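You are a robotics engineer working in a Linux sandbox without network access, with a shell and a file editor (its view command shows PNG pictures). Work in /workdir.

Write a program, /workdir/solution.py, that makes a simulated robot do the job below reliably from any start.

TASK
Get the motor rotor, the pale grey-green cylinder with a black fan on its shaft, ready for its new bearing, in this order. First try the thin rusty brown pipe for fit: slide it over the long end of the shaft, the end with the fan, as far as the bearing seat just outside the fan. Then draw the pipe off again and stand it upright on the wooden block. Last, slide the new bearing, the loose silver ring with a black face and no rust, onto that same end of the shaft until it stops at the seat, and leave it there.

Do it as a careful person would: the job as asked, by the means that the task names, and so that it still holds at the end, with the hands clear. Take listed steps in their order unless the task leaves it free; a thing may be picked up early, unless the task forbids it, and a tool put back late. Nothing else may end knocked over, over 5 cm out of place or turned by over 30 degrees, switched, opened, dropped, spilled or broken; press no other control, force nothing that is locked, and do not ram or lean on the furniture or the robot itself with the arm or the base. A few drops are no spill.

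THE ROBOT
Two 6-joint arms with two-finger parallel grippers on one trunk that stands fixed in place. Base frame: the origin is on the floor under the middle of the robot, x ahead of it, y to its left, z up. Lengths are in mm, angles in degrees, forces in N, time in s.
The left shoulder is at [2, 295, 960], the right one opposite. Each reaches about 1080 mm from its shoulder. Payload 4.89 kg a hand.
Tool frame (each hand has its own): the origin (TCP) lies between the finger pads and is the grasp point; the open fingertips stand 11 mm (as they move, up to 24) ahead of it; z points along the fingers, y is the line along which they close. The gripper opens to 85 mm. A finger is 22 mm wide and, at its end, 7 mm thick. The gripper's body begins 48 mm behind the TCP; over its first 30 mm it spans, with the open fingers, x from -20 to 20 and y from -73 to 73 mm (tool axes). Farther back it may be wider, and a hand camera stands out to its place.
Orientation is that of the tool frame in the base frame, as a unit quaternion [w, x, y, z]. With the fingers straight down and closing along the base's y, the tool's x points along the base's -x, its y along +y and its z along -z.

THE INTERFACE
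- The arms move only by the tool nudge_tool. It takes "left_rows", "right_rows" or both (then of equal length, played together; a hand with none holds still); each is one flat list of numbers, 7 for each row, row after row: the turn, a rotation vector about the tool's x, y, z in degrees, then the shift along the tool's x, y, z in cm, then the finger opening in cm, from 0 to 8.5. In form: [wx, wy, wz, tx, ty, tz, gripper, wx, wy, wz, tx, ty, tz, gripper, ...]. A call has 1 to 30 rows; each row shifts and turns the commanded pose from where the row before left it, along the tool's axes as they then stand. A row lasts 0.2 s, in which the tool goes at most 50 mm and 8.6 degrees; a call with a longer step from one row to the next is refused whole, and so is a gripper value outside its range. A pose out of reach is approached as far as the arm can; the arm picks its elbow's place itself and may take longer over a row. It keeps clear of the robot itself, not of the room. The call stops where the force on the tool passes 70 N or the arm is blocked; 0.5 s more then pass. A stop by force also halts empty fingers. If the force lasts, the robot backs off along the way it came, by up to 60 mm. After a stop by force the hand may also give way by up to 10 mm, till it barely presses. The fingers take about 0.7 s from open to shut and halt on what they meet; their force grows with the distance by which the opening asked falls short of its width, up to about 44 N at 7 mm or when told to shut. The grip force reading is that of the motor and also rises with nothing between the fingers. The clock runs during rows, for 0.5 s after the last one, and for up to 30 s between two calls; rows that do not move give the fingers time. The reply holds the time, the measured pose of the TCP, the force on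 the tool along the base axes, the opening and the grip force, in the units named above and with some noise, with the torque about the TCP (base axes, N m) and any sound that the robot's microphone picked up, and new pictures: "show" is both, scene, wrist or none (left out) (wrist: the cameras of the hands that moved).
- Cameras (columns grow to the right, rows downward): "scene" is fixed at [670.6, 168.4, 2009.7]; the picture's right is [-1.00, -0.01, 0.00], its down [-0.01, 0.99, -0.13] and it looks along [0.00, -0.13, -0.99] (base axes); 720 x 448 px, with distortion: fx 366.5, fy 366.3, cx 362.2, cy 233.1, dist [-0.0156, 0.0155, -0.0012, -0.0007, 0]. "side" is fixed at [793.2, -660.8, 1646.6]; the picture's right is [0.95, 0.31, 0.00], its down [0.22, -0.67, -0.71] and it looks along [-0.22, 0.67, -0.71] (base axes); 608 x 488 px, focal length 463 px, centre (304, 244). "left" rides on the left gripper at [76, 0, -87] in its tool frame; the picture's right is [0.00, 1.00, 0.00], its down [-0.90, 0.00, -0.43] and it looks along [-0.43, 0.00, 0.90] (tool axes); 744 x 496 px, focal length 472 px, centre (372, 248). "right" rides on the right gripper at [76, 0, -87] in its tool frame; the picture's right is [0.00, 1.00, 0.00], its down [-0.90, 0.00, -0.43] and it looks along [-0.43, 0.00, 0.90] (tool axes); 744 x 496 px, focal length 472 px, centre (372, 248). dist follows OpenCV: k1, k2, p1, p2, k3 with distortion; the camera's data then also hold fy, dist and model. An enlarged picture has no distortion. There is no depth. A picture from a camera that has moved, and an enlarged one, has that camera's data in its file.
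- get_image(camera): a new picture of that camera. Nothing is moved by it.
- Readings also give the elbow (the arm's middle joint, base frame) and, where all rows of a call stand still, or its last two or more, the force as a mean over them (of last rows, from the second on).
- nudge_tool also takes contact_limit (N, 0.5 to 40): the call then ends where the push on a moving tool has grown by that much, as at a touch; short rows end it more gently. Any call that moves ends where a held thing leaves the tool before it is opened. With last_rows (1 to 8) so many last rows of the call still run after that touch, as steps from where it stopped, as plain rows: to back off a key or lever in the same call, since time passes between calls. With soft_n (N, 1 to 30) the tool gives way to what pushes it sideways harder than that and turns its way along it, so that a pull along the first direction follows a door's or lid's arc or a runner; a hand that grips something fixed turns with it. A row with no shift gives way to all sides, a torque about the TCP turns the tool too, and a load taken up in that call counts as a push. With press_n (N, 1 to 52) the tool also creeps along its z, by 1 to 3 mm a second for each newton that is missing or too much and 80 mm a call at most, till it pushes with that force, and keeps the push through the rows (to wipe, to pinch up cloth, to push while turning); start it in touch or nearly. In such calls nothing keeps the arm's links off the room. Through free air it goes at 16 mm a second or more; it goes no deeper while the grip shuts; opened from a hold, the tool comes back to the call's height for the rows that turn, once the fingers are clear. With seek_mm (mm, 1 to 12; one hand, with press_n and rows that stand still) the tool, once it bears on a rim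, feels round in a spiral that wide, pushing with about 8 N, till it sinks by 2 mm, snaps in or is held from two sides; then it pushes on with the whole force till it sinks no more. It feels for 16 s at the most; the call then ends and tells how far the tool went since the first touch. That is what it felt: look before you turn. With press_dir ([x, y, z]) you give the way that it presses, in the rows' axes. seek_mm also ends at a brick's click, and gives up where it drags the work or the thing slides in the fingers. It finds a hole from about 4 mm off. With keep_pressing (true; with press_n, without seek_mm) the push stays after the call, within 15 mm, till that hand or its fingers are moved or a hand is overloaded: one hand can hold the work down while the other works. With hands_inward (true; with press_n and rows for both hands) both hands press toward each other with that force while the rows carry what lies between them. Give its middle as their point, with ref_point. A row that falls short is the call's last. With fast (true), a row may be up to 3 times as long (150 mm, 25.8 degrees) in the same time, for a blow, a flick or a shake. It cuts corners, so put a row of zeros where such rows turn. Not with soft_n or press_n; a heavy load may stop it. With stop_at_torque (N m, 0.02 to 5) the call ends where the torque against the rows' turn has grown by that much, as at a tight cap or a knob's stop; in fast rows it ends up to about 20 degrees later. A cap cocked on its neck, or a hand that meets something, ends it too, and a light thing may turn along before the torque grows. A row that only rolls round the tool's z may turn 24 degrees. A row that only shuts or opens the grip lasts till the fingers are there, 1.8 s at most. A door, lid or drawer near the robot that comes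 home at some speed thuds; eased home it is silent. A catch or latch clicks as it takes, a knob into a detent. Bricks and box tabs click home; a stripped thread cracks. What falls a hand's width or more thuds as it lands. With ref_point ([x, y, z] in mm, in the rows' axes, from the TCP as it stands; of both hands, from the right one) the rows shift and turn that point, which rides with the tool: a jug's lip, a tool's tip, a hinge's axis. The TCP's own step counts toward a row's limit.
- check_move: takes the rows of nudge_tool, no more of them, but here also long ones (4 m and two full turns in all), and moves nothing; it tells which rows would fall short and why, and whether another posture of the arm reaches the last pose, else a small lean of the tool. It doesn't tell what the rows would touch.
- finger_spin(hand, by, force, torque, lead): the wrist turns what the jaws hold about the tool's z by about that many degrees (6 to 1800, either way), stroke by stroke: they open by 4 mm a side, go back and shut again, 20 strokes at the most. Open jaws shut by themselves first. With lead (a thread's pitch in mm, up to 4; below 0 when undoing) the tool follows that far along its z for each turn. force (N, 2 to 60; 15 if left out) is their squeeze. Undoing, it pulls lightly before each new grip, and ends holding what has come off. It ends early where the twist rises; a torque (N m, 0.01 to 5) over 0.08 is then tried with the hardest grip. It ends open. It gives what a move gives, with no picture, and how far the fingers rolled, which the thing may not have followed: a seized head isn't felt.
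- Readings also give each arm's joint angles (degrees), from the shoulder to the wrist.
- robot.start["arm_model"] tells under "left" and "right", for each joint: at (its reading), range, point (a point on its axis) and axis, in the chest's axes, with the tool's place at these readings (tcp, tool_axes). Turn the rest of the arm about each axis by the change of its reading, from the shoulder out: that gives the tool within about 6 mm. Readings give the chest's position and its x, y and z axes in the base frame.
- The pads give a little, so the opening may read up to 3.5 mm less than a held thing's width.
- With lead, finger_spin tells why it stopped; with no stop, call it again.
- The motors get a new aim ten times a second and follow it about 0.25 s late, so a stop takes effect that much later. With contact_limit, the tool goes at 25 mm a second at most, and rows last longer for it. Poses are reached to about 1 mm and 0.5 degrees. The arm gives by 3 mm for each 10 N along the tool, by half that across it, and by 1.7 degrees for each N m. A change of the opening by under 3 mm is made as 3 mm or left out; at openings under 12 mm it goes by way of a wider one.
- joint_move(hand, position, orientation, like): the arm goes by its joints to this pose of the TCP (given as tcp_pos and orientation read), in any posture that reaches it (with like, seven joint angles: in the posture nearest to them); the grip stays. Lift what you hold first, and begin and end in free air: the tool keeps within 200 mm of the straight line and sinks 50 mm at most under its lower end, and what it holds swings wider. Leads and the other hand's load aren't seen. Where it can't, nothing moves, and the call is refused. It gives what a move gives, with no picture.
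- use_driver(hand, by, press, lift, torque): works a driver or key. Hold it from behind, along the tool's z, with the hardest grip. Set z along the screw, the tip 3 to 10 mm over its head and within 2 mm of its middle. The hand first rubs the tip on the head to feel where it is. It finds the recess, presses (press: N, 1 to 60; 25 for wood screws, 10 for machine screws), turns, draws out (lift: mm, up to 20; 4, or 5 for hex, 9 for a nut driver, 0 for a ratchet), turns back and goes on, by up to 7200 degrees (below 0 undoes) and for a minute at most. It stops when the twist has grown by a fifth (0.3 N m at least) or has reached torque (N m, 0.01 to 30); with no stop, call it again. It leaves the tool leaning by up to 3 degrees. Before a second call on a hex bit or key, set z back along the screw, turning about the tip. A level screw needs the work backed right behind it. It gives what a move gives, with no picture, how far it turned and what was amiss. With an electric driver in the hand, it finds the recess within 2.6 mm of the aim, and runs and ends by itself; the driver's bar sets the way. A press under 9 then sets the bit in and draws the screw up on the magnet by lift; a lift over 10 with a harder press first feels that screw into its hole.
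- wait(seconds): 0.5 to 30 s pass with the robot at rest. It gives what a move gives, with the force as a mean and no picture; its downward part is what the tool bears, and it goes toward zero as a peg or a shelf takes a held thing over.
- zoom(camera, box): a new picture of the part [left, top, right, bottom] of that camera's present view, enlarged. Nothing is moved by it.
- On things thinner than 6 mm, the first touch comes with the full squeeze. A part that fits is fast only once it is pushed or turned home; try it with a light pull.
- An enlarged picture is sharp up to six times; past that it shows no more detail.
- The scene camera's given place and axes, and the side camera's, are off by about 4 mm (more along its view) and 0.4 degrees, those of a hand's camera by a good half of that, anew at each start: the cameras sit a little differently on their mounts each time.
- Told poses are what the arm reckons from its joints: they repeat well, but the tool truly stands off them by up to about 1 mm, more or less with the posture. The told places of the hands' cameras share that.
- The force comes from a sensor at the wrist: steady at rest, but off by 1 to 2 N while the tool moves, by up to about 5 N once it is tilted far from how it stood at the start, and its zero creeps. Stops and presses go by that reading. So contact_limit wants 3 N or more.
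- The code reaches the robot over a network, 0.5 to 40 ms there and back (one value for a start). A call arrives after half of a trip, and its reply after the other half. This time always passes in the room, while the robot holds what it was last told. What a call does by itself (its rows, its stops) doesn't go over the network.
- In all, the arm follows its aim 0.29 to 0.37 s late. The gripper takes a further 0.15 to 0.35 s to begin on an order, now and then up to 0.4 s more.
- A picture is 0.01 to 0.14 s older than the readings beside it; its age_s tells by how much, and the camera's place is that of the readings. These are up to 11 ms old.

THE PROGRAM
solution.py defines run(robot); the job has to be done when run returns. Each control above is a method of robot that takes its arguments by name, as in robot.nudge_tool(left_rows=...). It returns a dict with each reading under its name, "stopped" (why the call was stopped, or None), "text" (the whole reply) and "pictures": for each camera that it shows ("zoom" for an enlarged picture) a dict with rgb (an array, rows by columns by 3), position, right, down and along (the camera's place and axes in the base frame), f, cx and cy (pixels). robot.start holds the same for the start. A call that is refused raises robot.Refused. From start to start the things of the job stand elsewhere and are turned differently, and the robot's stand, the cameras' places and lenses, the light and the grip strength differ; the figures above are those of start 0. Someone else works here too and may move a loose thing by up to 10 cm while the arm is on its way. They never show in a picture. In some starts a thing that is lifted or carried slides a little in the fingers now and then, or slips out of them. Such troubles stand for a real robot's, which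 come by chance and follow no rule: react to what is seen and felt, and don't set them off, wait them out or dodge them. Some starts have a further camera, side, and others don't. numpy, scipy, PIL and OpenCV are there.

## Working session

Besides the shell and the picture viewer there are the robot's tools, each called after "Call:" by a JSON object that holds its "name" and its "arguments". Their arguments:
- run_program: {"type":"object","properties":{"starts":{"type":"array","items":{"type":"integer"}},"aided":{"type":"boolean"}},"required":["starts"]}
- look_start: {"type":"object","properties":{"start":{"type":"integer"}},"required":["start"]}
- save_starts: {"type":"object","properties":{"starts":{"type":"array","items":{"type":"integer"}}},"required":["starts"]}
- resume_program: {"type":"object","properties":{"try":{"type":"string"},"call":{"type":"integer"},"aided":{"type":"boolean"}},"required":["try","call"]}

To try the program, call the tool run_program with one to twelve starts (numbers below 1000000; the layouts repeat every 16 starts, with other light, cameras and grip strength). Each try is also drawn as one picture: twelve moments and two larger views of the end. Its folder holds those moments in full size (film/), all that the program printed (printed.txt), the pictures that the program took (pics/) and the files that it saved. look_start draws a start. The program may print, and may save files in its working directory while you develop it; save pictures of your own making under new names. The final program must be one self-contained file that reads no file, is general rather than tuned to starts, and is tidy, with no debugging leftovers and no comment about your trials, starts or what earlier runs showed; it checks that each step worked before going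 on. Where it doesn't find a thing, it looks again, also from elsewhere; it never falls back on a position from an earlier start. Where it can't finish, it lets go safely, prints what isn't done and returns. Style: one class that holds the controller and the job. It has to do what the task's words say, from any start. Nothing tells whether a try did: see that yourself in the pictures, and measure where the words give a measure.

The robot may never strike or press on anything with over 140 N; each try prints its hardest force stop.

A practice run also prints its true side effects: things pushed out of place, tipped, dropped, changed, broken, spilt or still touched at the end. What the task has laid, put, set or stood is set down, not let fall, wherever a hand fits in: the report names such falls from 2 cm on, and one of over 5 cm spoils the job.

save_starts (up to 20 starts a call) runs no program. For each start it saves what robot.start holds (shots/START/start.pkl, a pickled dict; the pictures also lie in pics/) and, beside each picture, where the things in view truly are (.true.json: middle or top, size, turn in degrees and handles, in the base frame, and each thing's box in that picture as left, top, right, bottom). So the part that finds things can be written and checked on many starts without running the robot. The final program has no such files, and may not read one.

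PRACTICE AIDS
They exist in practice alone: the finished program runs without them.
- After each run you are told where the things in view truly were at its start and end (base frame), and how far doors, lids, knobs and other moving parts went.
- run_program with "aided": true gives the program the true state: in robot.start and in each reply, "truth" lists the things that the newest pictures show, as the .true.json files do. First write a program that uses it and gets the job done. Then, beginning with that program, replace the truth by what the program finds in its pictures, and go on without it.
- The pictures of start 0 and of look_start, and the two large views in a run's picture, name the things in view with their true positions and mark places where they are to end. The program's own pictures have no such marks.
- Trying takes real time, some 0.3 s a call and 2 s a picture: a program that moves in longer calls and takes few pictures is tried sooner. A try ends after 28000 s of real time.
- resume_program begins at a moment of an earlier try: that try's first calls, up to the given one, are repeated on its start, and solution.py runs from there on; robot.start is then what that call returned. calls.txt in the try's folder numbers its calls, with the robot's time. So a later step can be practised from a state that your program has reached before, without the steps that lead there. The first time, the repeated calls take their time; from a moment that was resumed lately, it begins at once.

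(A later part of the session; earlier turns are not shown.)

```bash
cd /workdir; ls; ls dev; wc -l dev/main.py; sed -n 1,420p dev/main.py
```

```text
__pycache__
dev
pics
runs
shots
solution.py
start0
base.py
calib.py
dbg.py
droptest.py
geo.py
holds.py
hook.py
kin.py
lg.sh
main.py
main_v1.py
main_v2.py
mk.sh
mont.py
seat.py
sf.py
t10.py
t11.py
t12.py
t13.py
t14.py
t15.py
t16.py
t17.py
t6.py
t7.py
t8.py
t9.py
vis.py
1045 dev/main.py
"""Get a motor rotor ready for its new bearing.

The right hand tries the pipe on the shaft, stands it on the block and slides the bearing up to its seat.
The left hand passes the bearing across where it lies beyond the right hand's reach.
Things are spotted by their colours, placed by fitting their outlines to the hand cameras' pictures,
and brought home by touch. Lengths are in mm, angles in degrees, and poses are 4 x 4 matrices.
"""
from types import SimpleNamespace

import cv2
import numpy as np
from numpy.linalg import inv, norm
from scipy.spatial.distance import cdist
from scipy.spatial.transform import Rotation

UP = np.array([0.0, 0.0, 1.0])


# Poses

def unit(vector):
    return np.asarray(vector, float) / norm(vector)


def pose_of(origin, axes=np.eye(3)):
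    pose = np.eye(4)
    pose[:3, :3], pose[:3, 3] = axes, origin
    return pose


def step_of(shift=(0, 0, 0), turn=(0, 0, 0)):
    return pose_of(shift, Rotation.from_rotvec(turn, degrees=True).as_matrix())


def frame_of(origin, z, y):
    z = unit(z)
    x = unit(np.cross(y, z))
    return pose_of(origin, np.column_stack([x, np.cross(z, x), z]))


def carry(pose, points):
    return np.asarray(points, float) @ pose[:3, :3].T + pose[:3, 3]


def raised(pose, height):
    return pose_of(height * UP) @ pose


def backed(tool, distance):
    return tool @ pose_of([0, 0, -distance])


def rolled(pose):
    """The pose turned about its own z axis, all the way round."""
    return [pose @ step_of(turn=(0, 0, angle)) for angle in range(0, 360, 15)]


def difference(start, end):
    """The shift and the turn from one pose to another, in the axes of the first."""
    step = inv(start) @ end
    return step[:3, 3], Rotation.from_matrix(step[:3, :3]).as_rotvec(degrees=True)


def line(start, end, stride):
    shift, turn = difference(start, end)
    count = int(max(norm(shift) / stride, norm(turn) / 8.0)) + 1
    return [start @ step_of(shift * k / count, turn * k / count) for k in range(1, count + 1)]


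def corners(xs, ys, zs):
    return np.array([[x, y, z] for x in xs for y in ys for z in zs], float)


# The things of the job, each in a frame of its own with z along its axis.
#   body: the tubes it is made of (from z, to z, bore's radius, radius)
#   sides, rims, lines: the edges that show, each with the way the brightness steps outward (0: either)
#   rough: how far its edges may seem off, being bevelled or worn
#   rests: the poses it may lie in, from a frame on the bench whose x runs along the thing
#   looks: its colours from above, as patches (from x, to x, half width, colour) within a window
#   doubt: how far a first guess of its pose may be off, along and about its own axes
#   grip: its pose in the tool frame when held, its y pointing to the side the hand comes from
#   play: how far it may have slid in the fingers between two looks
#   perch: how high over the shaft's axis it is held so that the camera sees both

def grip_of(tilt, origin):
    c, s = np.cos(np.radians(tilt)), np.sin(np.radians(tilt))
    return frame_of(origin, (s, 0, -c), (-c, 0, -s))


ROTOR = SimpleNamespace(
    name='rotor', lines=[], rough=0.12,
    body=[(-233, -205, 0, 6.0), (-205, -180.5, 0, 11.0), (-180.5, -65, 0, 34.0), (-65, -31, 0, 12.0),
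          (-52, -37, 43, 54.0), (-37, -31.5, 43, 55.0), (-31, -12, 0, 10.7), (-12, 0, 0, 8.5), (0, 4.5, 0, 8.7),
          (4.5, 31, 0, 7.4), (31, 46.6, 0, 5.0)],
    sides=[(-172, -80, 34.1, -1), (-36.5, -32, 54.9, 0), (-29, -13.5, 10.8, 0), (-11, -0.5, 8.55, 0), (1, 4, 8.7, 0),
           (5.5, 29.5, 7.45, 0), (35, 45.5, 5.2, 0)],
    rims=[(-180.5, 33.8, -1), (-69.6, 33.9, 0), (-36.8, 54.9, 0), (-31.2, 54.9, 1), (-12, 8.5, -1), (0.1, 8.6, 0),
          (4.5, 7.55, 0), (46.6, 4.85, 0)],
    rests=[step_of((-100, 0, 0), (0, 0, angle)) @ frame_of((100, 0, 62), (0.9866, 0, 0.1633), UP)
           for angle in range(-12, 13, 6)], doubt=(7, 3, 8, 0.3, 3.5, 0),
    looks=SimpleNamespace(height=50, cell=4.0, turns=range(0, 360, 8), window=(-215, 55, 68), patches=[
        (-184, -72, 34, (0.75, -0.05, 0.0)), (-58, -28, 54, (-1.2, 0.0, -0.1)), (-15, 35, 8, (0.3, 0.0, 0.0))]))
PIPE = SimpleNamespace(
    name='pipe', lines=[], rough=0.12, body=[(0, 131, 8.7, 12.0), (131, 135, 8.7, 13.7)],
    sides=[(1, 126, 12.0, 0)], rims=[(0, 12.0, 0), (135, 13.7, 0), (135, 8.7, 1)],
    rests=[frame_of((-67.5 * way, 0, 12), (way, 0, 0.012), UP) for way in (1, -1)], doubt=(5, 3, 5, 0.6, 4, 0),
    looks=SimpleNamespace(height=12, cell=2.5, turns=range(0, 180, 5), window=(-105, 105, 26), patches=[
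        (-105, 105, 12, (0.15, -0.08, -0.05)), (-67.5, 67.5, 12, (-0.3, 0.15, 0.1))]),
    width=24.0, grip=grip_of(60, (-56.9, 0, 52.5)), play=(0.5, 2, 2, 2, 0.3, 0), perch=-12.0)
BEARING = SimpleNamespace(
    name='bearing', lines=[], rough=0.22, body=[(0, 12, 8.5, 19.9)],
    sides=[(1, 11, 20.0, 0)], rims=[(11.8, 19.55, 0), (11.8, 17.1, 1), (11.8, 11.6, -1), (11.8, 8.65, 1)],
    rests=[np.eye(4)], doubt=(3, 3, 2.5, 0.5, 0.5, 0),
    looks=SimpleNamespace(height=12, cell=1.25, turns=(0,), window=(0, 0, 26), patches=[
        (0, 0, 20, (0.5, 0.0, 0.0)), (0, 0, 16.6, (-0.5, 0.0, 0.0)),
        (0, 0, 11.6, (0.6, 0.0, 0.0)), (0, 0, 8.5, (-0.4, 0.0, 0.0))]),
    width=40.0, grip=grip_of(38, (-11.9, 0, 24.2)), play=(0.5, 2, 1.5, 0, 0, 0), perch=38.0)
BLOCK = SimpleNamespace(
    name='block', rough=0.12, sides=[], rims=[], body=[(-38, 0, 0, 62.0)],
    lines=[edge for s in (-1, 1) for edge in (((-45, 44.3 * s, 0), (45, 44.3 * s, 0), (0, s, 0), -1),
                                              ((49.3 * s, -40, 0), (49.3 * s, 40, 0), (s, 0, 0), -1))],
    rests=[step_of((0, 0, 38), (0, 0, angle)) for angle in (0, 90)], doubt=(6, 6, 3, 0.2, 0.2, 5),
    looks=SimpleNamespace(height=38, cell=4.0, turns=range(0, 180, 8), window=(-68, 68, 63), patches=[
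        (-50, 50, 45, (0.7, 0.2, 0.3))]))
THINGS = (ROTOR, PIPE, BEARING, BLOCK)

# Stations along the shaft, from the seat outward: the shoulder behind the seat, the step up from the thread,
# the tip, and free air.
SHOULDER, STEP, TIP, CLEAR = -12.0, 32.0, 46.6, 60.0
SHAFT_END = corners((-14, 14), (-14, 14), (-30, TIP))


def gap_to(thing, pose, points):
    """The distance of each point from the thing's body."""
    local = carry(inv(pose), points)
    z0, z1, _, radius = np.array(thing.body).T[..., None]
    across, along = np.hypot(local[:, 0], local[:, 1]) - radius, np.maximum(z0 - local[:, 2], local[:, 2] - z1)
    return np.hypot(np.maximum(across, 0), np.maximum(along, 0)).min(0)


def balls_of(thing):
    """Rows of centre and radius that fill the thing's body."""
    return np.array([[0, 0, z, radius] for z0, z1, _, radius in thing.body for z in np.arange(z0 + 2, z1, 15)])


def extent_of(thing):
    return np.vstack([corners((-radius, radius), (-radius, radius), (z0, z1)) for z0, z1, _, radius in thing.body])


# The robot

CAMERA = frame_of((75.7, 0.0, -86.4), (-0.4305, 0, 0.9026), (-0.9026, 0, -0.4305))
DOWNWARD = frame_of((0, 0, 0), -UP, (0, 1, 0))
PARK = {'left': pose_of((420, 480, 1240)) @ DOWNWARD, 'right': pose_of((420, -480, 1240)) @ DOWNWARD}
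REACH = (450, 1150, -650, 650)
WIDE_OPEN, HALF_OPEN, ASTRIDE = 85.0, 60.0, 28.0
OPEN_FINGERS = SimpleNamespace(body=[], sides=[], rims=[], rough=0.12, lines=[edge for s in (-1, 1) for edge in (
    ((-10.4, 42.45 * s, -12), (-10.4, 42.45 * s, 5), (-1, 0, 0), 1),
    ((-6, 42.45 * s, 11.2), (6, 42.45 * s, 11.2), (0, 0, 1), 1),
    ((10.5, 49.7 * s, -24), (10.5, 49.7 * s, 6), (0, s, 0), 0),
    ((10.5, 44.5 * s, -25.2), (10.5, 48.7 * s, -25.2), (0, 0, -1), 0),
    ((9.5, 44 * s, 10.5), (9.5, 48.7 * s, 10.5), (1, 0, 1), 1))])


def hands_for(point):
    return ['left', 'right'] if point[1] > 170 else ['right', 'left']


def fingertip(width):
    """How far the fingertips stand ahead of the TCP at this opening."""
    return -32.0 + np.sqrt(57.0 ** 2 - (width / 2 - 5.0) ** 2)


def fingertips(width):
    return corners((-11, 11), (-width / 2 - 7, width / 2 + 7), (fingertip(width),))


def hand_balls(width):
    """Rows of centre and radius, in the tool frame, that cover the hand and its camera."""
    balls = [(*corner, 0) for corner in fingertips(width)]
    for s in (-1, 1):
        balls += [(0, s * (width / 2 + 4), fingertip(width) - 14, 11), (0, s * (width / 2 + 12), -15, 15),
                  (0, s * (width / 2 + 14), -42, 19), (0, 35 * s, -65, 25), (-52, 15 * s, -88, 22)]
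    balls += [(0, 0, -z, 45) for z in (90, 130, 170, 210)] + [(50, 0, -108, 20), (80, 0, -98, 25)]
    return np.array(balls, float)


def arm_of(start, hand):
    model, chest = start['arm_model'][hand], np.array(start['chest position'])
    moving = norm(model['axis'], axis=1) > 0.5
    limits = np.array(model['range'])[moving] + [8, -8]
    limits[2, 0], limits[4] = 20, (20, 160)  # away from the stretched elbow and the flat wrist
    return SimpleNamespace(
        moving=moving, at=np.array(model['at'])[moving], limits=limits,
        points=np.array(model['point'])[moving] + chest, axes=[unit(axis) for axis in np.array(model['axis'])[moving]],
        tool=frame_of(model['tcp'] + chest, model['tool_axes'][2], model['tool_axes'][1]))


def forward(arm, joints):
    """The tool's pose, and the place and axis of every joint, at these joint angles."""
    pose, points, axes = np.eye(4), [], []
    for point, axis, angle in zip(arm.points, arm.axes, np.radians(joints - arm.at)):
        points.append(carry(pose, point))
        axes.append(pose[:3, :3] @ axis)
        turn = cv2.Rodrigues(axis * angle)[0]
        pose = pose @ pose_of(point - turn @ point, turn)
    return pose @ arm.tool, np.array(points), np.array(axes)


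def inverse(arm, tool, joints):
    """Joint angles, sought from the given ones, that reach the pose with ease, or None."""
    for _ in range(60):
        pose, points, axes = forward(arm, joints)
        turn = Rotation.from_matrix(tool[:3, :3] @ pose[:3, :3].T).as_rotvec()
        error = np.r_[(tool - pose)[:3, 3] / 300, turn]
        if norm(error) < 1e-4:
            return joints if abs(joints[5]) < arm.limits[5, 1] else None
        slope = np.vstack([np.cross(axes, pose[:3, 3] - points).T / 300, axes.T])
        change = np.degrees(slope.T @ np.linalg.solve(slope @ slope.T + 1e-3 * np.eye(6), error))
        joints = joints + change * min(1.0, 20.0 / np.abs(change).max())
        joints = np.r_[np.clip(joints[:5], *arm.limits[:5].T), (joints[5] + 180) % 360 - 180]
    return None


# Pictures

def view_of(picture, mount=np.eye(4)):
    axes = Rotation.from_matrix(np.column_stack([picture[key] for key in ('right', 'down', 'along')])).as_matrix()
    dist = picture.get('dist')
    return SimpleNamespace(
        pose=pose_of(picture['position'], axes) @ mount, rgb=np.asarray(picture['rgb'], np.float32),
        focal=np.array([picture['f'], picture.get('fy') or picture['f']]),
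        centre=np.array([picture['cx'], picture['cy']]) - 0.5,
        dist=np.zeros(5) if dist is None else np.asarray(dist, float),
        hidden=np.zeros(picture['rgb'].shape[:2], np.uint8))


def project(view, points):
    local = carry(inv(view.pose), points)
    x, y = np.moveaxis(np.clip(local[..., :2] / np.maximum(local[..., 2:], 1.0), -2.5, 2.5), -1, 0)
    k1, k2, p1, p2, k3 = view.dist
    r2 = np.minimum(x * x + y * y, 2.0)
    gain = 1 + r2 * (k1 + r2 * (k2 + r2 * k3))
    bent = np.stack([x * gain + 2 * p1 * x * y + p2 * (r2 + 2 * x * x),
                     y * gain + 2 * p2 * x * y + p1 * (r2 + 2 * y * y)], -1)
    return bent * view.focal + view.centre


def sample(image, pixels):
    return cv2.remap(image, np.ascontiguousarray(pixels, np.float32), None, cv2.INTER_LINEAR)


def visible(view, pixels, margin=4):
    rows, columns = view.hidden.shape
    u, v = np.moveaxis(np.round(pixels).astype(int), -1, 0)
    inside = (u >= margin) & (u < columns - margin) & (v >= margin) & (v < rows - margin)
    return inside & (view.hidden[np.clip(v, 0, rows - 1), np.clip(u, 0, columns - 1)] == 0)


def hide(view, points):
    """Mark the convex hull of the points as hiding what lies behind it."""
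    hull = cv2.convexHull(project(view, points).astype(np.int32))
    cv2.fillConvexPoly(view.hidden, hull, 1)
    cv2.polylines(view.hidden, [hull], True, 1, 6)


def hide_fingers(view, tool, width):
    tip, half = fingertip(width), width / 2
    for s in (-1, 1):
        hide(view, carry(tool, corners((-11, 11), (s * half, s * (half + 8)), (tip - 45, tip))))
        hide(view, carry(tool, np.vstack([corners((-8, 8), (s * (half + 12),), (tip - 8,)),
                                          corners((-14, 14), (s * (half + 3), s * (half + 20)), (tip - 40,))])))
        hide(view, carry(tool, corners((-14, 18), (s * (half - 1), s * (half + 45)), (tip - 75, tip - 33))))


def without(view, thing, pose):
    """A copy of the view in which the thing at this pose hides what lies behind it."""
    view = SimpleNamespace(**{**vars(view), 'hidden': view.hidden.copy()})
    angles = np.linspace(0, 2 * np.pi, 24)
    for z0, z1, _, radius in thing.body:
        hide(view, carry(pose, [(radius * np.cos(a), radius * np.sin(a), z) for a in angles for z in (z0, z1)]))
    return view


def outline(thing, eye):
    """The edge points seen from the eye: rows of place, tangent, outward direction and brightness step."""
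    rows = []
    heading, distance = np.arctan2(eye[1], eye[0]), np.hypot(eye[0], eye[1])
    for z0, z1, radius, sign in thing.sides:
        for side in (-1, 1) if distance > 1.2 * radius else ():
            angle = heading + side * np.arccos(radius / distance)
            c, s = np.cos(angle), np.sin(angle)
            rows += [[radius * c, radius * s, z, 0, 0, 1, c, s, 0, sign]
                     for z in np.linspace(z0, z1, int(3 * np.sqrt(z1 - z0)))]
    for z, radius, sign in thing.rims:
        angles = np.linspace(0, 2 * np.pi, int(11 * np.sqrt(radius)), endpoint=False)
        rows += [[radius * c, radius * s, z, -s, c, 0, c, s, 0, sign] for c, s in zip(np.cos(angles), np.sin(angles))]
    if rows:
        places = np.array(rows)[:, :3]
        rays = (eye - places) / norm(eye - places, axis=1, keepdims=True)
        path = places[:, None] + rays[:, None] * np.geomspace(1.0, 250.0, 60)[:, None]
        across, along = np.hypot(path[..., 0], path[..., 1]), path[..., 2]
        blocked = np.any([(along > z0) & (along < z1) & (across < radius - 0.35) & (across >= bore)
                          for z0, z1, bore, radius in thing.body], axis=(0, 2))
        rows = [row for row, behind in zip(rows, blocked) if not behind]
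    for start, end, outward, sign in thing.lines:
        rows += [[*place, *unit(np.subtract(end, start)), *outward, sign] for place in np.linspace(start, end, 20)]
    return np.reshape(rows, (-1, 10))


def edges_in(view, thing, pose):
    """Where the thing's edges fall in the view, and how they move with each of its six freedoms."""
    rows = outline(thing, carry(inv(pose), view.pose[:3, 3]))
    rows = rows[visible(view, project(view, carry(pose, rows[:, :3])))]
    places = carry(pose, rows[:, :3])
    pixels = project(view, places)
    tangent, outward = (project(view, carry(pose, rows[:, :3] + 0.1 * rows[:, k:k + 3])) - pixels for k in (3, 6))
    normal = tangent[:, ::-1] * [1, -1] / (norm(tangent, axis=1, keepdims=True) + 1e-9)
    normal *= np.where((normal * outward).sum(1, keepdims=True) < 0, -1, 1)
    slope = np.stack([project(view, carry(pose @ step_of(d[:3], d[3:]), rows[:, :3])) - pixels
                      for d in 0.01 * np.eye(6)], -1) / 0.01
    noise = np.hypot(0.5, thing.rough * view.focal[0] / norm(places - view.pose[:3, 3], axis=1))
    return SimpleNamespace(pixels=pixels, normal=normal, slope=slope, sign=rows[:, 9], noise=noise)


def edge_field(view, blur):
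    """For each pixel, the direction of its edge without and with the sign of the step."""
    image = cv2.GaussianBlur(np.log(view.rgb + 20), (0, 0), blur)
    gx, gy = (cv2.Sobel(image, cv2.CV_32F, *order) * (blur / 8) for order in ((1, 0), (0, 1)))
    power = (gx * gx + gy * gy).mean(2) + 0.06 ** 2
    return np.dstack([(gx * gx - gy * gy).mean(2) / power, 2 * (gx * gy).mean(2) / power,
                      gx.mean(2) / np.sqrt(power), gy.mean(2) / np.sqrt(power)])


def search(thing, pose, views, doubt):
    """The pose within the doubt whose outline lies best on the views' edges, by a narrowing random search."""
    random = np.random.default_rng(0)
    mean, cover = np.zeros(6), np.diag(doubt ** 2)
    for _ in range(8):
        trials = random.multivariate_normal(np.zeros(6), cover, 1500)
        score, count = np.zeros(len(trials)), 0
        for view in views:
            edges = edges_in(view, thing, pose @ step_of(mean[:3], mean[3:]))
            if len(edges.pixels) < 5:
                continue
            pixels = edges.pixels + np.einsum('nij,tj->tni', edges.slope, trials, optimize=True)
            blur = np.clip(0.22 * np.median(pixels.std(0)), 1.0, 6.0)
            (nx, ny), sign = edges.normal.T, edges.sign
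            weights = np.column_stack([(sign == 0) * (nx * nx - ny * ny), (sign == 0) * 2 * nx * ny,
                                       sign * nx, sign * ny])
            score += sample(edge_field(view, blur), pixels).reshape(len(trials), -1) @ weights.ravel()
            count += len(nx)
        score -= 0.003 * max(count, 1) * (((mean + trials) / (doubt + 1e-3)) ** 2).sum(1)
        best = trials[np.argsort(-score)[:30]]
        mean, cover = mean + best[:5].mean(0), np.cov(best.T) + 0.05 * cover
    return pose @ step_of(mean[:3], mean[3:])


def edge_offsets(view, edges, reach):
    """How far off each edge point the nearest edge of the picture lies, and its contrast."""
    across = np.arange(-12, 12.5, 0.5)
    normal, sign = edges.normal[:, None], edges.sign[:, None]
    rungs = edges.pixels[:, None] + across[:, None] * normal
    profile = np.mean([sample(view.rgb, rungs + along * normal[..., ::-1] * [1, -1]) for along in range(-2, 3)], 0)
    profile = cv2.GaussianBlur(profile, (9, 1), 1.5)
    rise = np.gradient(profile, 0.5, axis=1)
    strength = np.where(sign == 0, np.sqrt((rise ** 2).mean(2)), sign * rise.mean(2))
    contrast = np.maximum(strength, 0) / (profile.mean(2) + 20)
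    contrast = contrast / (contrast + 0.04)
    contrast *= (strength >= np.roll(strength, 1, 1)) & (strength > np.roll(strength, -1, 1))
    merit = contrast * np.exp(-0.5 * (across / reach[:, None]) ** 2)
    at, index = merit[:, 1:-1].argmax(1) + 1, np.arange(len(merit))
    before, top, after = (strength[index, at + k] for k in (-1, 0, 1))
    offset = across[at] + np.clip(0.25 * (after - before) / np.maximum(2 * top - before - after, 1e-6), -0.5, 0.5)
    return offset, contrast[index, at]


def fit(thing, guess, views, doubt):
    """The thing's pose near the guess, and the share of its outline that the views bear out."""
    doubt = np.asarray(doubt, float)
    pose = search(thing, guess, views, doubt)
    stiffness = 1 / (doubt + 1e-3) ** 2
    for width in (3.0, 2.2, 1.6, 1.2, 1.0, 1.0):
        matrix, pull, matched = np.diag(stiffness), -stiffness * np.concatenate(difference(guess, pose)), []
        for view in views:
            edges = edges_in(view, thing, pose)
            if len(edges.pixels) < 5:
                continue
            offset, contrast = edge_offsets(view, edges, 1.5 * width * edges.noise)
            weight = 0.2 * (contrast / edges.noise / (1 + (offset / (width * edges.noise)) ** 2)) ** 2
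            slope = np.einsum('ni,nij->nj', edges.normal, edges.slope)
            matrix += slope.T @ (weight[:, None] * slope)
            pull += slope.T @ (weight * offset)
            matched += list((contrast > 0.3) & (np.abs(offset) < 1.5 * edges.noise))
        step = np.linalg.solve(matrix, pull)
        pose = pose @ step_of(step[:3], step[3:])
    return pose, sum(matched) / (len(matched) + 10)


def mount_of(picture):
    """How a hand's camera sits off its told place, from the wide open fingers in its picture."""
    view = view_of(picture)
    seen, support = fit(OPEN_FINGERS, view.pose @ inv(CAMERA), [view], (3, 3, 4, 0.01, 0.01, 0.15))
    return inv(CAMERA) @ inv(seen) @ view.pose if support > 0.3 else np.eye(4)


def plan_of(view, area, height, cell):
    """The view laid flat on a level plane: each cell's place, brightness and hues, and whether it is seen."""
    xs, ys = np.arange(area[0], area[1], cell), np.arange(area[2], area[3], cell)
    points = np.stack(np.broadcast_arrays(xs[:, None], ys, height), -1)
    pixels = project(view, points)
    span = cell * view.focal[0] / norm(points.mean((0, 1)) - view.pose[:3, 3])
    image = np.log(sample(cv2.GaussianBlur(view.rgb, (0, 0), max(0.4 * span, 0.3)), pixels) + 12)
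    red, green, blue = np.moveaxis(image, -1, 0)
    return SimpleNamespace(points=points, image=np.dstack([image.mean(2), red - green, green - blue]),
                           seen=visible(view, pixels, 1), span=span)


def around(point, half):
    return point[0] - half, point[0] + half, point[1] - half, point[1] + half
```

```bash
cd /workdir; sed -n 420,760p dev/main.py
```

```text
    return point[0] - half, point[0] + half, point[1] - half, point[1] + half


def agreement(views, height):
    """The share of the level plane at this height on which the grain of two views, apart along y, agrees."""
    plans = [plan_of(view, REACH, height, 3.0) for view in views]
    both = cv2.erode((plans[0].seen & plans[1].seen).astype(np.uint8), np.ones((15, 15))) > 0
    a, b = (np.gradient(plan.image[..., 0], axis=1) for plan in plans)
    ab, aa, bb = (cv2.GaussianBlur(product, (0, 0), 4) for product in (a * b, a * a, b * b))
    return (np.maximum(2 * ab / (aa + bb + 1e-5), 0)[both] ** 4).sum() / (both.sum() + 1000)


def blend(image, kernel):
    return cv2.filter2D(image, -1, kernel, borderType=cv2.BORDER_CONSTANT)


def covered(u, v, u0, u1, half):
    return np.hypot(u, v) < half if u0 == u1 else (u > u0) & (u < u1) & (np.abs(v) < half)


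def likenesses(thing, view, area, level, count):
    """The frames on a level surface where the view looks most like the thing lying there, best first."""
    looks, gain = thing.looks, np.float32([1, 3, 3])
    plan = plan_of(view, area, level + looks.height, looks.cell)
    if not plan.seen.any():
        return []
    image = (plan.image - np.median(plan.image[plan.seen], axis=0)) * gain * plan.seen[..., None]
    size = int(np.hypot(np.abs(looks.window[:2]).max(), looks.window[2]) / looks.cell) + 1
    x, y = np.mgrid[-size:size + 1, -size:size + 1] * looks.cell
    best, heading = np.full(plan.seen.shape, -1.0), np.zeros(plan.seen.shape)
    for turn in looks.turns:
        c, s = np.cos(np.radians(turn)), np.sin(np.radians(turn))
        u, v = x * c + y * s, y * c - x * s
        window = covered(u, v, *looks.window).astype(np.float32)
        window /= window.sum()
        model = np.zeros((*u.shape, 3), np.float32)
        for *patch, colour in looks.patches:
            model[covered(u, v, *patch)] = colour * gain
        model = cv2.GaussianBlur(model, (0, 0), max(0.5, 0.7 / plan.span))
        model -= (model * window[..., None]).sum((0, 1))
        common = sum(blend(image[..., k], model[..., k] * window) for k in range(3))
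        varied = blend((image ** 2).sum(2), window) - (blend(image, window) ** 2).sum(2)
        expected = ((model ** 2).sum(2) * window).sum()
        score = common / np.sqrt((varied + 0.15 * expected) * expected) * plan.seen
        heading[score > best] = turn
        best = np.maximum(best, score)
    frames = []
    while len(frames) < count and best.max() > 0.3:
        at = np.unravel_index(best.argmax(), best.shape)
        frames.append(step_of(plan.points[at] - looks.height * UP, (0, 0, heading[at])))
        best[norm(plan.points - plan.points[at], axis=-1) < 60] = -1
    return frames


class RotorJob:
    """The controller and the job. One hand works at a time; a step that fails raises RuntimeError."""

    def __init__(self, robot):
        self.robot = robot
        self.reading = robot.start
        self.arms = {hand: arm_of(robot.start, hand) for hand in PARK}
        self.mounts = {hand: mount_of(robot.start['pictures'][hand]) for hand in PARK}
        self.opening = dict.fromkeys(PARK, WIDE_OPEN)
        self.hand = 'left'
        self.part = None  # what the working hand holds
        self.held = None  # that part's pose in the tool frame
        self.aim = np.zeros(2)  # where that part is steered, across the shaft's measured axis
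        self.places = {}  # each thing's pose as last known
        self.sources = {}  # the tool's pose where each part was taken off the bench
        self.bench = None
        self.overview = None
        self.random = np.random.default_rng(0)

    # Moving

    def tool(self):
        w, x, y, z = self.reading[self.hand + '_orientation']
        return pose_of(self.reading[self.hand + '_tcp_pos'], Rotation.from_quat([x, y, z, w]).as_matrix())

    def joints(self, hand):
        return np.array(self.reading[hand + '_joint angles'])[self.arms[hand].moving]

    def width(self):
        return self.reading[self.hand + '_width']

    def follow(self, path, **options):
        """Lead the tool through the poses; returns whether it was stopped on the way."""
        last = self.tool()
        for first in range(0, len(path), 30):
            rows = []
            for pose in path[first:first + 30]:
                shift, turn = difference(last, pose)
                rows += [*turn, *shift / 10, self.opening[self.hand] / 10]
                last = pose
            self.reading = self.robot.nudge_tool(**{self.hand + '_rows': [float(v) for v in rows]}, **options)
            self.check_hold()
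            if self.reading['stopped']:
                return True
        return False

    def check_hold(self):
        if self.part is None:
            return
        self.places[self.part.name] = self.tool() @ self.held
        if self.width() < self.part.width - 5:
            part, self.part = self.part, None
            raise RuntimeError(f'the {part.name} has left the fingers')

    def move(self, goal):
        if self.follow(line(self.tool(), goal, 20.0)):
            raise RuntimeError('the hand was stopped on its way')

    def feel(self, goal, stride, limit=4.0):
        """Go straight and slowly toward the goal; returns whether something was touched."""
        return self.follow(line(self.tool(), goal, stride), contact_limit=limit)

    def set_fingers(self, opening):
        self.opening[self.hand] = opening
        self.follow([self.tool()])

    def rest(self):
        self.reading = self.robot.wait(seconds=0.6)
        self.check_hold()

    def room(self, hand, joints, ignore=None):
        """How far the arm, its hand and its load are from the bench and from the known things."""
        tool, points, _ = forward(self.arms[hand], joints)
        loaded = self.part is not None and hand == self.hand
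        balls = hand_balls(self.part.width if loaded else HALF_OPEN)
        links = np.linspace(points[2:5], points[3:6], 5).reshape(-1, 3)
        centres = np.vstack([carry(tool, balls[:, :3]), links])
        radii = np.r_[balls[:, 3], np.full(len(links), 60.0)]
        height = (centres[:, 2] - radii).min() - self.bench
        if loaded:
            load = balls_of(self.part)
            centres = np.vstack([centres, carry(tool @ self.held, load[:, :3])])
            radii = np.r_[radii, load[:, 3]]
            height = min(height, centres[-len(load):, 2].min() - self.bench)
        gaps = [(gap_to(thing, self.places[thing.name], centres) - radii).min() for thing in THINGS
                if thing.name in self.places and thing is not ignore and thing is not self.part]
        return height, min(gaps, default=np.inf)

    def strain(self, hand, tool, ignore=None, near=None):
        """How awkward a pose is for this hand; infinite where it is out of reach or has no room."""
        arm = self.arms[hand]
        joints = inverse(arm, tool, arm.at)
        if joints is None:
            return np.inf
        height, gap = self.room(hand, joints, ignore)
        if height < 0 or gap < 2:
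            return np.inf
        outward = unit((tool[:3, 3] - arm.points[0]) * [1, 1, 0])
        excess = [(60 - joints[2]) / 30, (abs(joints[4] - 90) - 35) / 25, (abs(joints[5]) - 140) / 20,
                  (40 - gap) / 20, -2 * tool[:3, 2] @ outward]
        swing = np.abs(joints - (self.joints(hand) if near is None else near)).sum()
        return (np.maximum(excess, 0) ** 2).sum() + 4 * tool[2, 2] + swing / 400

    def choose(self, hand, options, stations, ignore=None, near=None):
        """The option whose stations, a list of tool poses, suit the hand best, or None."""
        costs = [max(self.strain(hand, tool, ignore, near) for tool in stations(option)) for option in options]
        return options[np.argmin(costs)] if min(costs, default=np.inf) < np.inf else None

    def crossing(self, start, end, lean):
        """A straight path that turns the tool as the joints would, or None where it lacks reach or room.

        Midway the tool leans outward by so much more, which lengthens the arm's reach.
        """
        arm = self.arms[self.hand]
        first, last = inverse(arm, start, self.joints(self.hand)), inverse(arm, end, arm.at)
        if first is None or last is None:
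            return None
        hinge = unit(np.cross((start + end)[:3, 3] / 2 - arm.points[0], UP))

        def pose_at(t):
            turned = step_of(turn=hinge * lean * np.sin(np.pi * t)) @ forward(arm, first + t * (last - first))[0]
            return pose_of((start + t * (end - start))[:3, 3], turned[:3, :3])

        swing = sum(norm(difference(pose_at(t), pose_at(t + 0.2))[1]) for t in np.linspace(0, 0.8, 5))
        count = int(max(norm((end - start)[:3, 3]) / 25, swing / 6.5)) + 1
        path, joints = [pose_at(t) for t in np.linspace(0, 1, count + 1)], first
        for pose in path:
            joints = inverse(arm, pose, joints)
            if joints is None or min(np.subtract(self.room(self.hand, joints), (35, 15))) < 0:
                return None
        return path

    def route(self, start, goal):
        """Poses that lead up, across as low as there is room, and down to the goal, or None."""
        for level in min(start[2, 3], goal[2, 3]) + np.arange(0, 350, 25):
            ends = [raised(pose, max(level - pose[2, 3], 0)) for pose in (start, goal)]
            path = self.crossing(*ends, 0) or self.crossing(*ends, 30)
            if path:
                return [start, *path, goal]
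        return None

    def travel(self, goal):
        """Go to the goal by a free way; only the empty hand may go round by its parking place."""
        poses = self.route(self.tool(), goal)
        if poses is None and self.part is None and goal is not PARK[self.hand]:
            self.park()
            poses = self.route(self.tool(), goal)
        if poses is None:
            raise RuntimeError('there is no free way for the hand')
        stopped = self.follow([pose for start, end in zip(poses, poses[1:]) for pose in line(start, end, 30.0)])
        shift, turn = difference(self.tool(), goal)
        if stopped or norm(shift) > 8 or norm(turn) > 3:
            raise RuntimeError('the hand did not get where it was sent')

    def back_away(self):
        if self.tool()[2, 3] < self.bench + 180:
            self.feel(backed(self.tool(), 70), 5.0, 12.0)

    def park(self):
        if norm(difference(self.tool(), PARK[self.hand])[0]) > 10:
            self.travel(PARK[self.hand])

    def use(self, hand):
        if hand != self.hand:
            self.park()
            self.hand = hand

    # Seeing

    def view(self, box=None):
        """A picture from the working hand's camera, enlarged if a box is given, with its fingers masked."""
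        if box is None:
            self.rest()
            picture = self.robot.get_image(camera=self.hand)['pictures'][self.hand]
        else:
            picture = self.robot.zoom(camera=self.hand, box=box)['pictures']['zoom']
        view = view_of(picture, self.mounts[self.hand])
        hide_fingers(view, self.tool(), self.width())
        return view

    def enlarged(self, view, points):
        """A new picture of the part of the view that holds the points."""
        size = np.array(view.hidden.shape[::-1])
        pixels = project(view, points)
        low, high = np.clip([pixels.min(0) - 15, pixels.max(0) + 15], 0, size)
        half = size * np.clip(((high - low) / size).max(), 0.25, 0.9) / 2
        middle = np.clip((low + high) / 2, half, size - half)
        return self.view([int(v) for v in (*(middle - half), *(middle + half))])

    def measure_bench(self):
        """Find the bench's height as the level on which two pictures from above agree."""
        self.bench = min(self.reading[hand + '_tcp_pos'][2] for hand in PARK) - 150
        self.use('right')
        for ahead in (540, 640):
            views = []
            for side in (-320, -140):
                self.travel(pose_of((ahead, side, PARK['right'][2, 3])) @ DOWNWARD)
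                views.append(self.view())
            heights = np.arange(600.0, self.bench, 6.0)
            for spread in (np.arange(-6.0, 6.1, 0.75), 0):
                scores = [agreement(views, height) for height in heights]
                heights = heights[np.argmax(scores)] + spread
            if max(scores) > 0.02:
                self.bench = float(heights)
                return
        raise RuntimeError('the bench was not found')

    def fixed_view(self, camera):
        return view_of(self.robot.get_image(camera=camera)['pictures'][camera])

    def fixed_views(self):
        yield self.overview
        self.park()
        yield from (self.fixed_view(camera) for camera in ('scene', 'side') if camera in self.robot.start['pictures'])

    def leads(self, thing):
        """Points to look at for the thing, each with the side to look from.

        First comes where it last was, then what the fixed cameras suggest, then the whole bench.
        """
        middle = extent_of(thing).mean(0)
        if thing.name in self.places:
            for side in (UP, self.places[thing.name][:3, 2]):
                yield carry(self.places[thing.name], middle), side
        for view in self.fixed_views():
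            for frame in likenesses(thing, view, REACH, self.bench, 3):
                yield carry(frame @ thing.rests[0], middle), UP
        for y in np.arange(REACH[2] + 150, REACH[3], 200):
            for x in (700, 900):
                yield np.array([x, y, self.bench]), UP

    def look_at(self, point, side):
        """A view of the point from above and from that side, or None if no hand gets one."""
        aim = pose_of(-carry(CAMERA, 330 * unit((0, -0.17, 1))))
        options = [pose_of(point) @ heading @ step_of(turn=(0, pitch, 0)) @ aim
                   for heading in rolled(DOWNWARD)[::2] for pitch in (0, -20)]
        options = [tool for tool in options if unit((tool @ CAMERA)[:3, 3] - point) @ side > 0.5]
        for hand in hands_for(point):
            tool = self.choose(hand, options, lambda option: [option])
            if tool is not None:
                self.use(hand)
                self.opening[hand] = WIDE_OPEN
                self.travel(tool)
                return self.view()
        return None

    def recognise(self, thing, view, point):
        """The thing's pose if the view shows it near the point, or None."""
        frames = likenesses(thing, view, around(point, 220), self.bench, 2)
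        fits = [fit(thing, frame @ rest, [view], thing.doubt) for frame in frames for rest in thing.rests]
        if thing.name in self.places:
            fits.append(fit(thing, self.places[thing.name], [view], np.maximum(thing.doubt, (3, 3, 3, 2, 2, 0))))
        pose, support = max(fits, key=lambda result: result[1], default=(None, 0))
        if support < 0.4:
            return None
        close = self.enlarged(view, carry(pose, extent_of(thing)))
        rivals = [guess for guess, share in fits if share > support - 0.2]
        pose, support = max((fit(thing, guess, [close], np.multiply(thing.doubt, 0.4)) for guess in rivals),
                            key=lambda result: result[1])
        return pose if support > 0.55 else None

    def find(self, thing):
        """Look for the thing with an empty hand; returns its pose."""
        visited = []
        for point, side in self.leads(thing):
            if any(norm(point - earlier) < 50 and side @ whence > 0.8 for earlier, whence in visited):
                continue
            visited.append((point, side))
            view = self.look_at(point, side)
            pose = None if view is None else self.recognise(thing, view, point)
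            if pose is not None:
                self.places[thing.name] = pose
                return pose
        raise RuntimeError(f'the {thing.name} was not found')

    def confirm(self, thing, views, doubt, need=0.5):
        """Correct the thing's known pose from views that should show it there."""
        pose, support = fit(thing, self.places[thing.name], views, doubt)
        if support < need:
            raise RuntimeError(f'the {thing.name} is not seen where it should be')
        self.places[thing.name] = pose
        return pose

    def measure_hold(self, view):
        """Take the held part's pose in the fingers from the view."""
        part, guess = self.part, self.tool() @ self.held
        near, far = (fit(part, guess, [view], np.multiply(part.play, (1, k, k, k, 1, 1))) for k in (1, 4))
```

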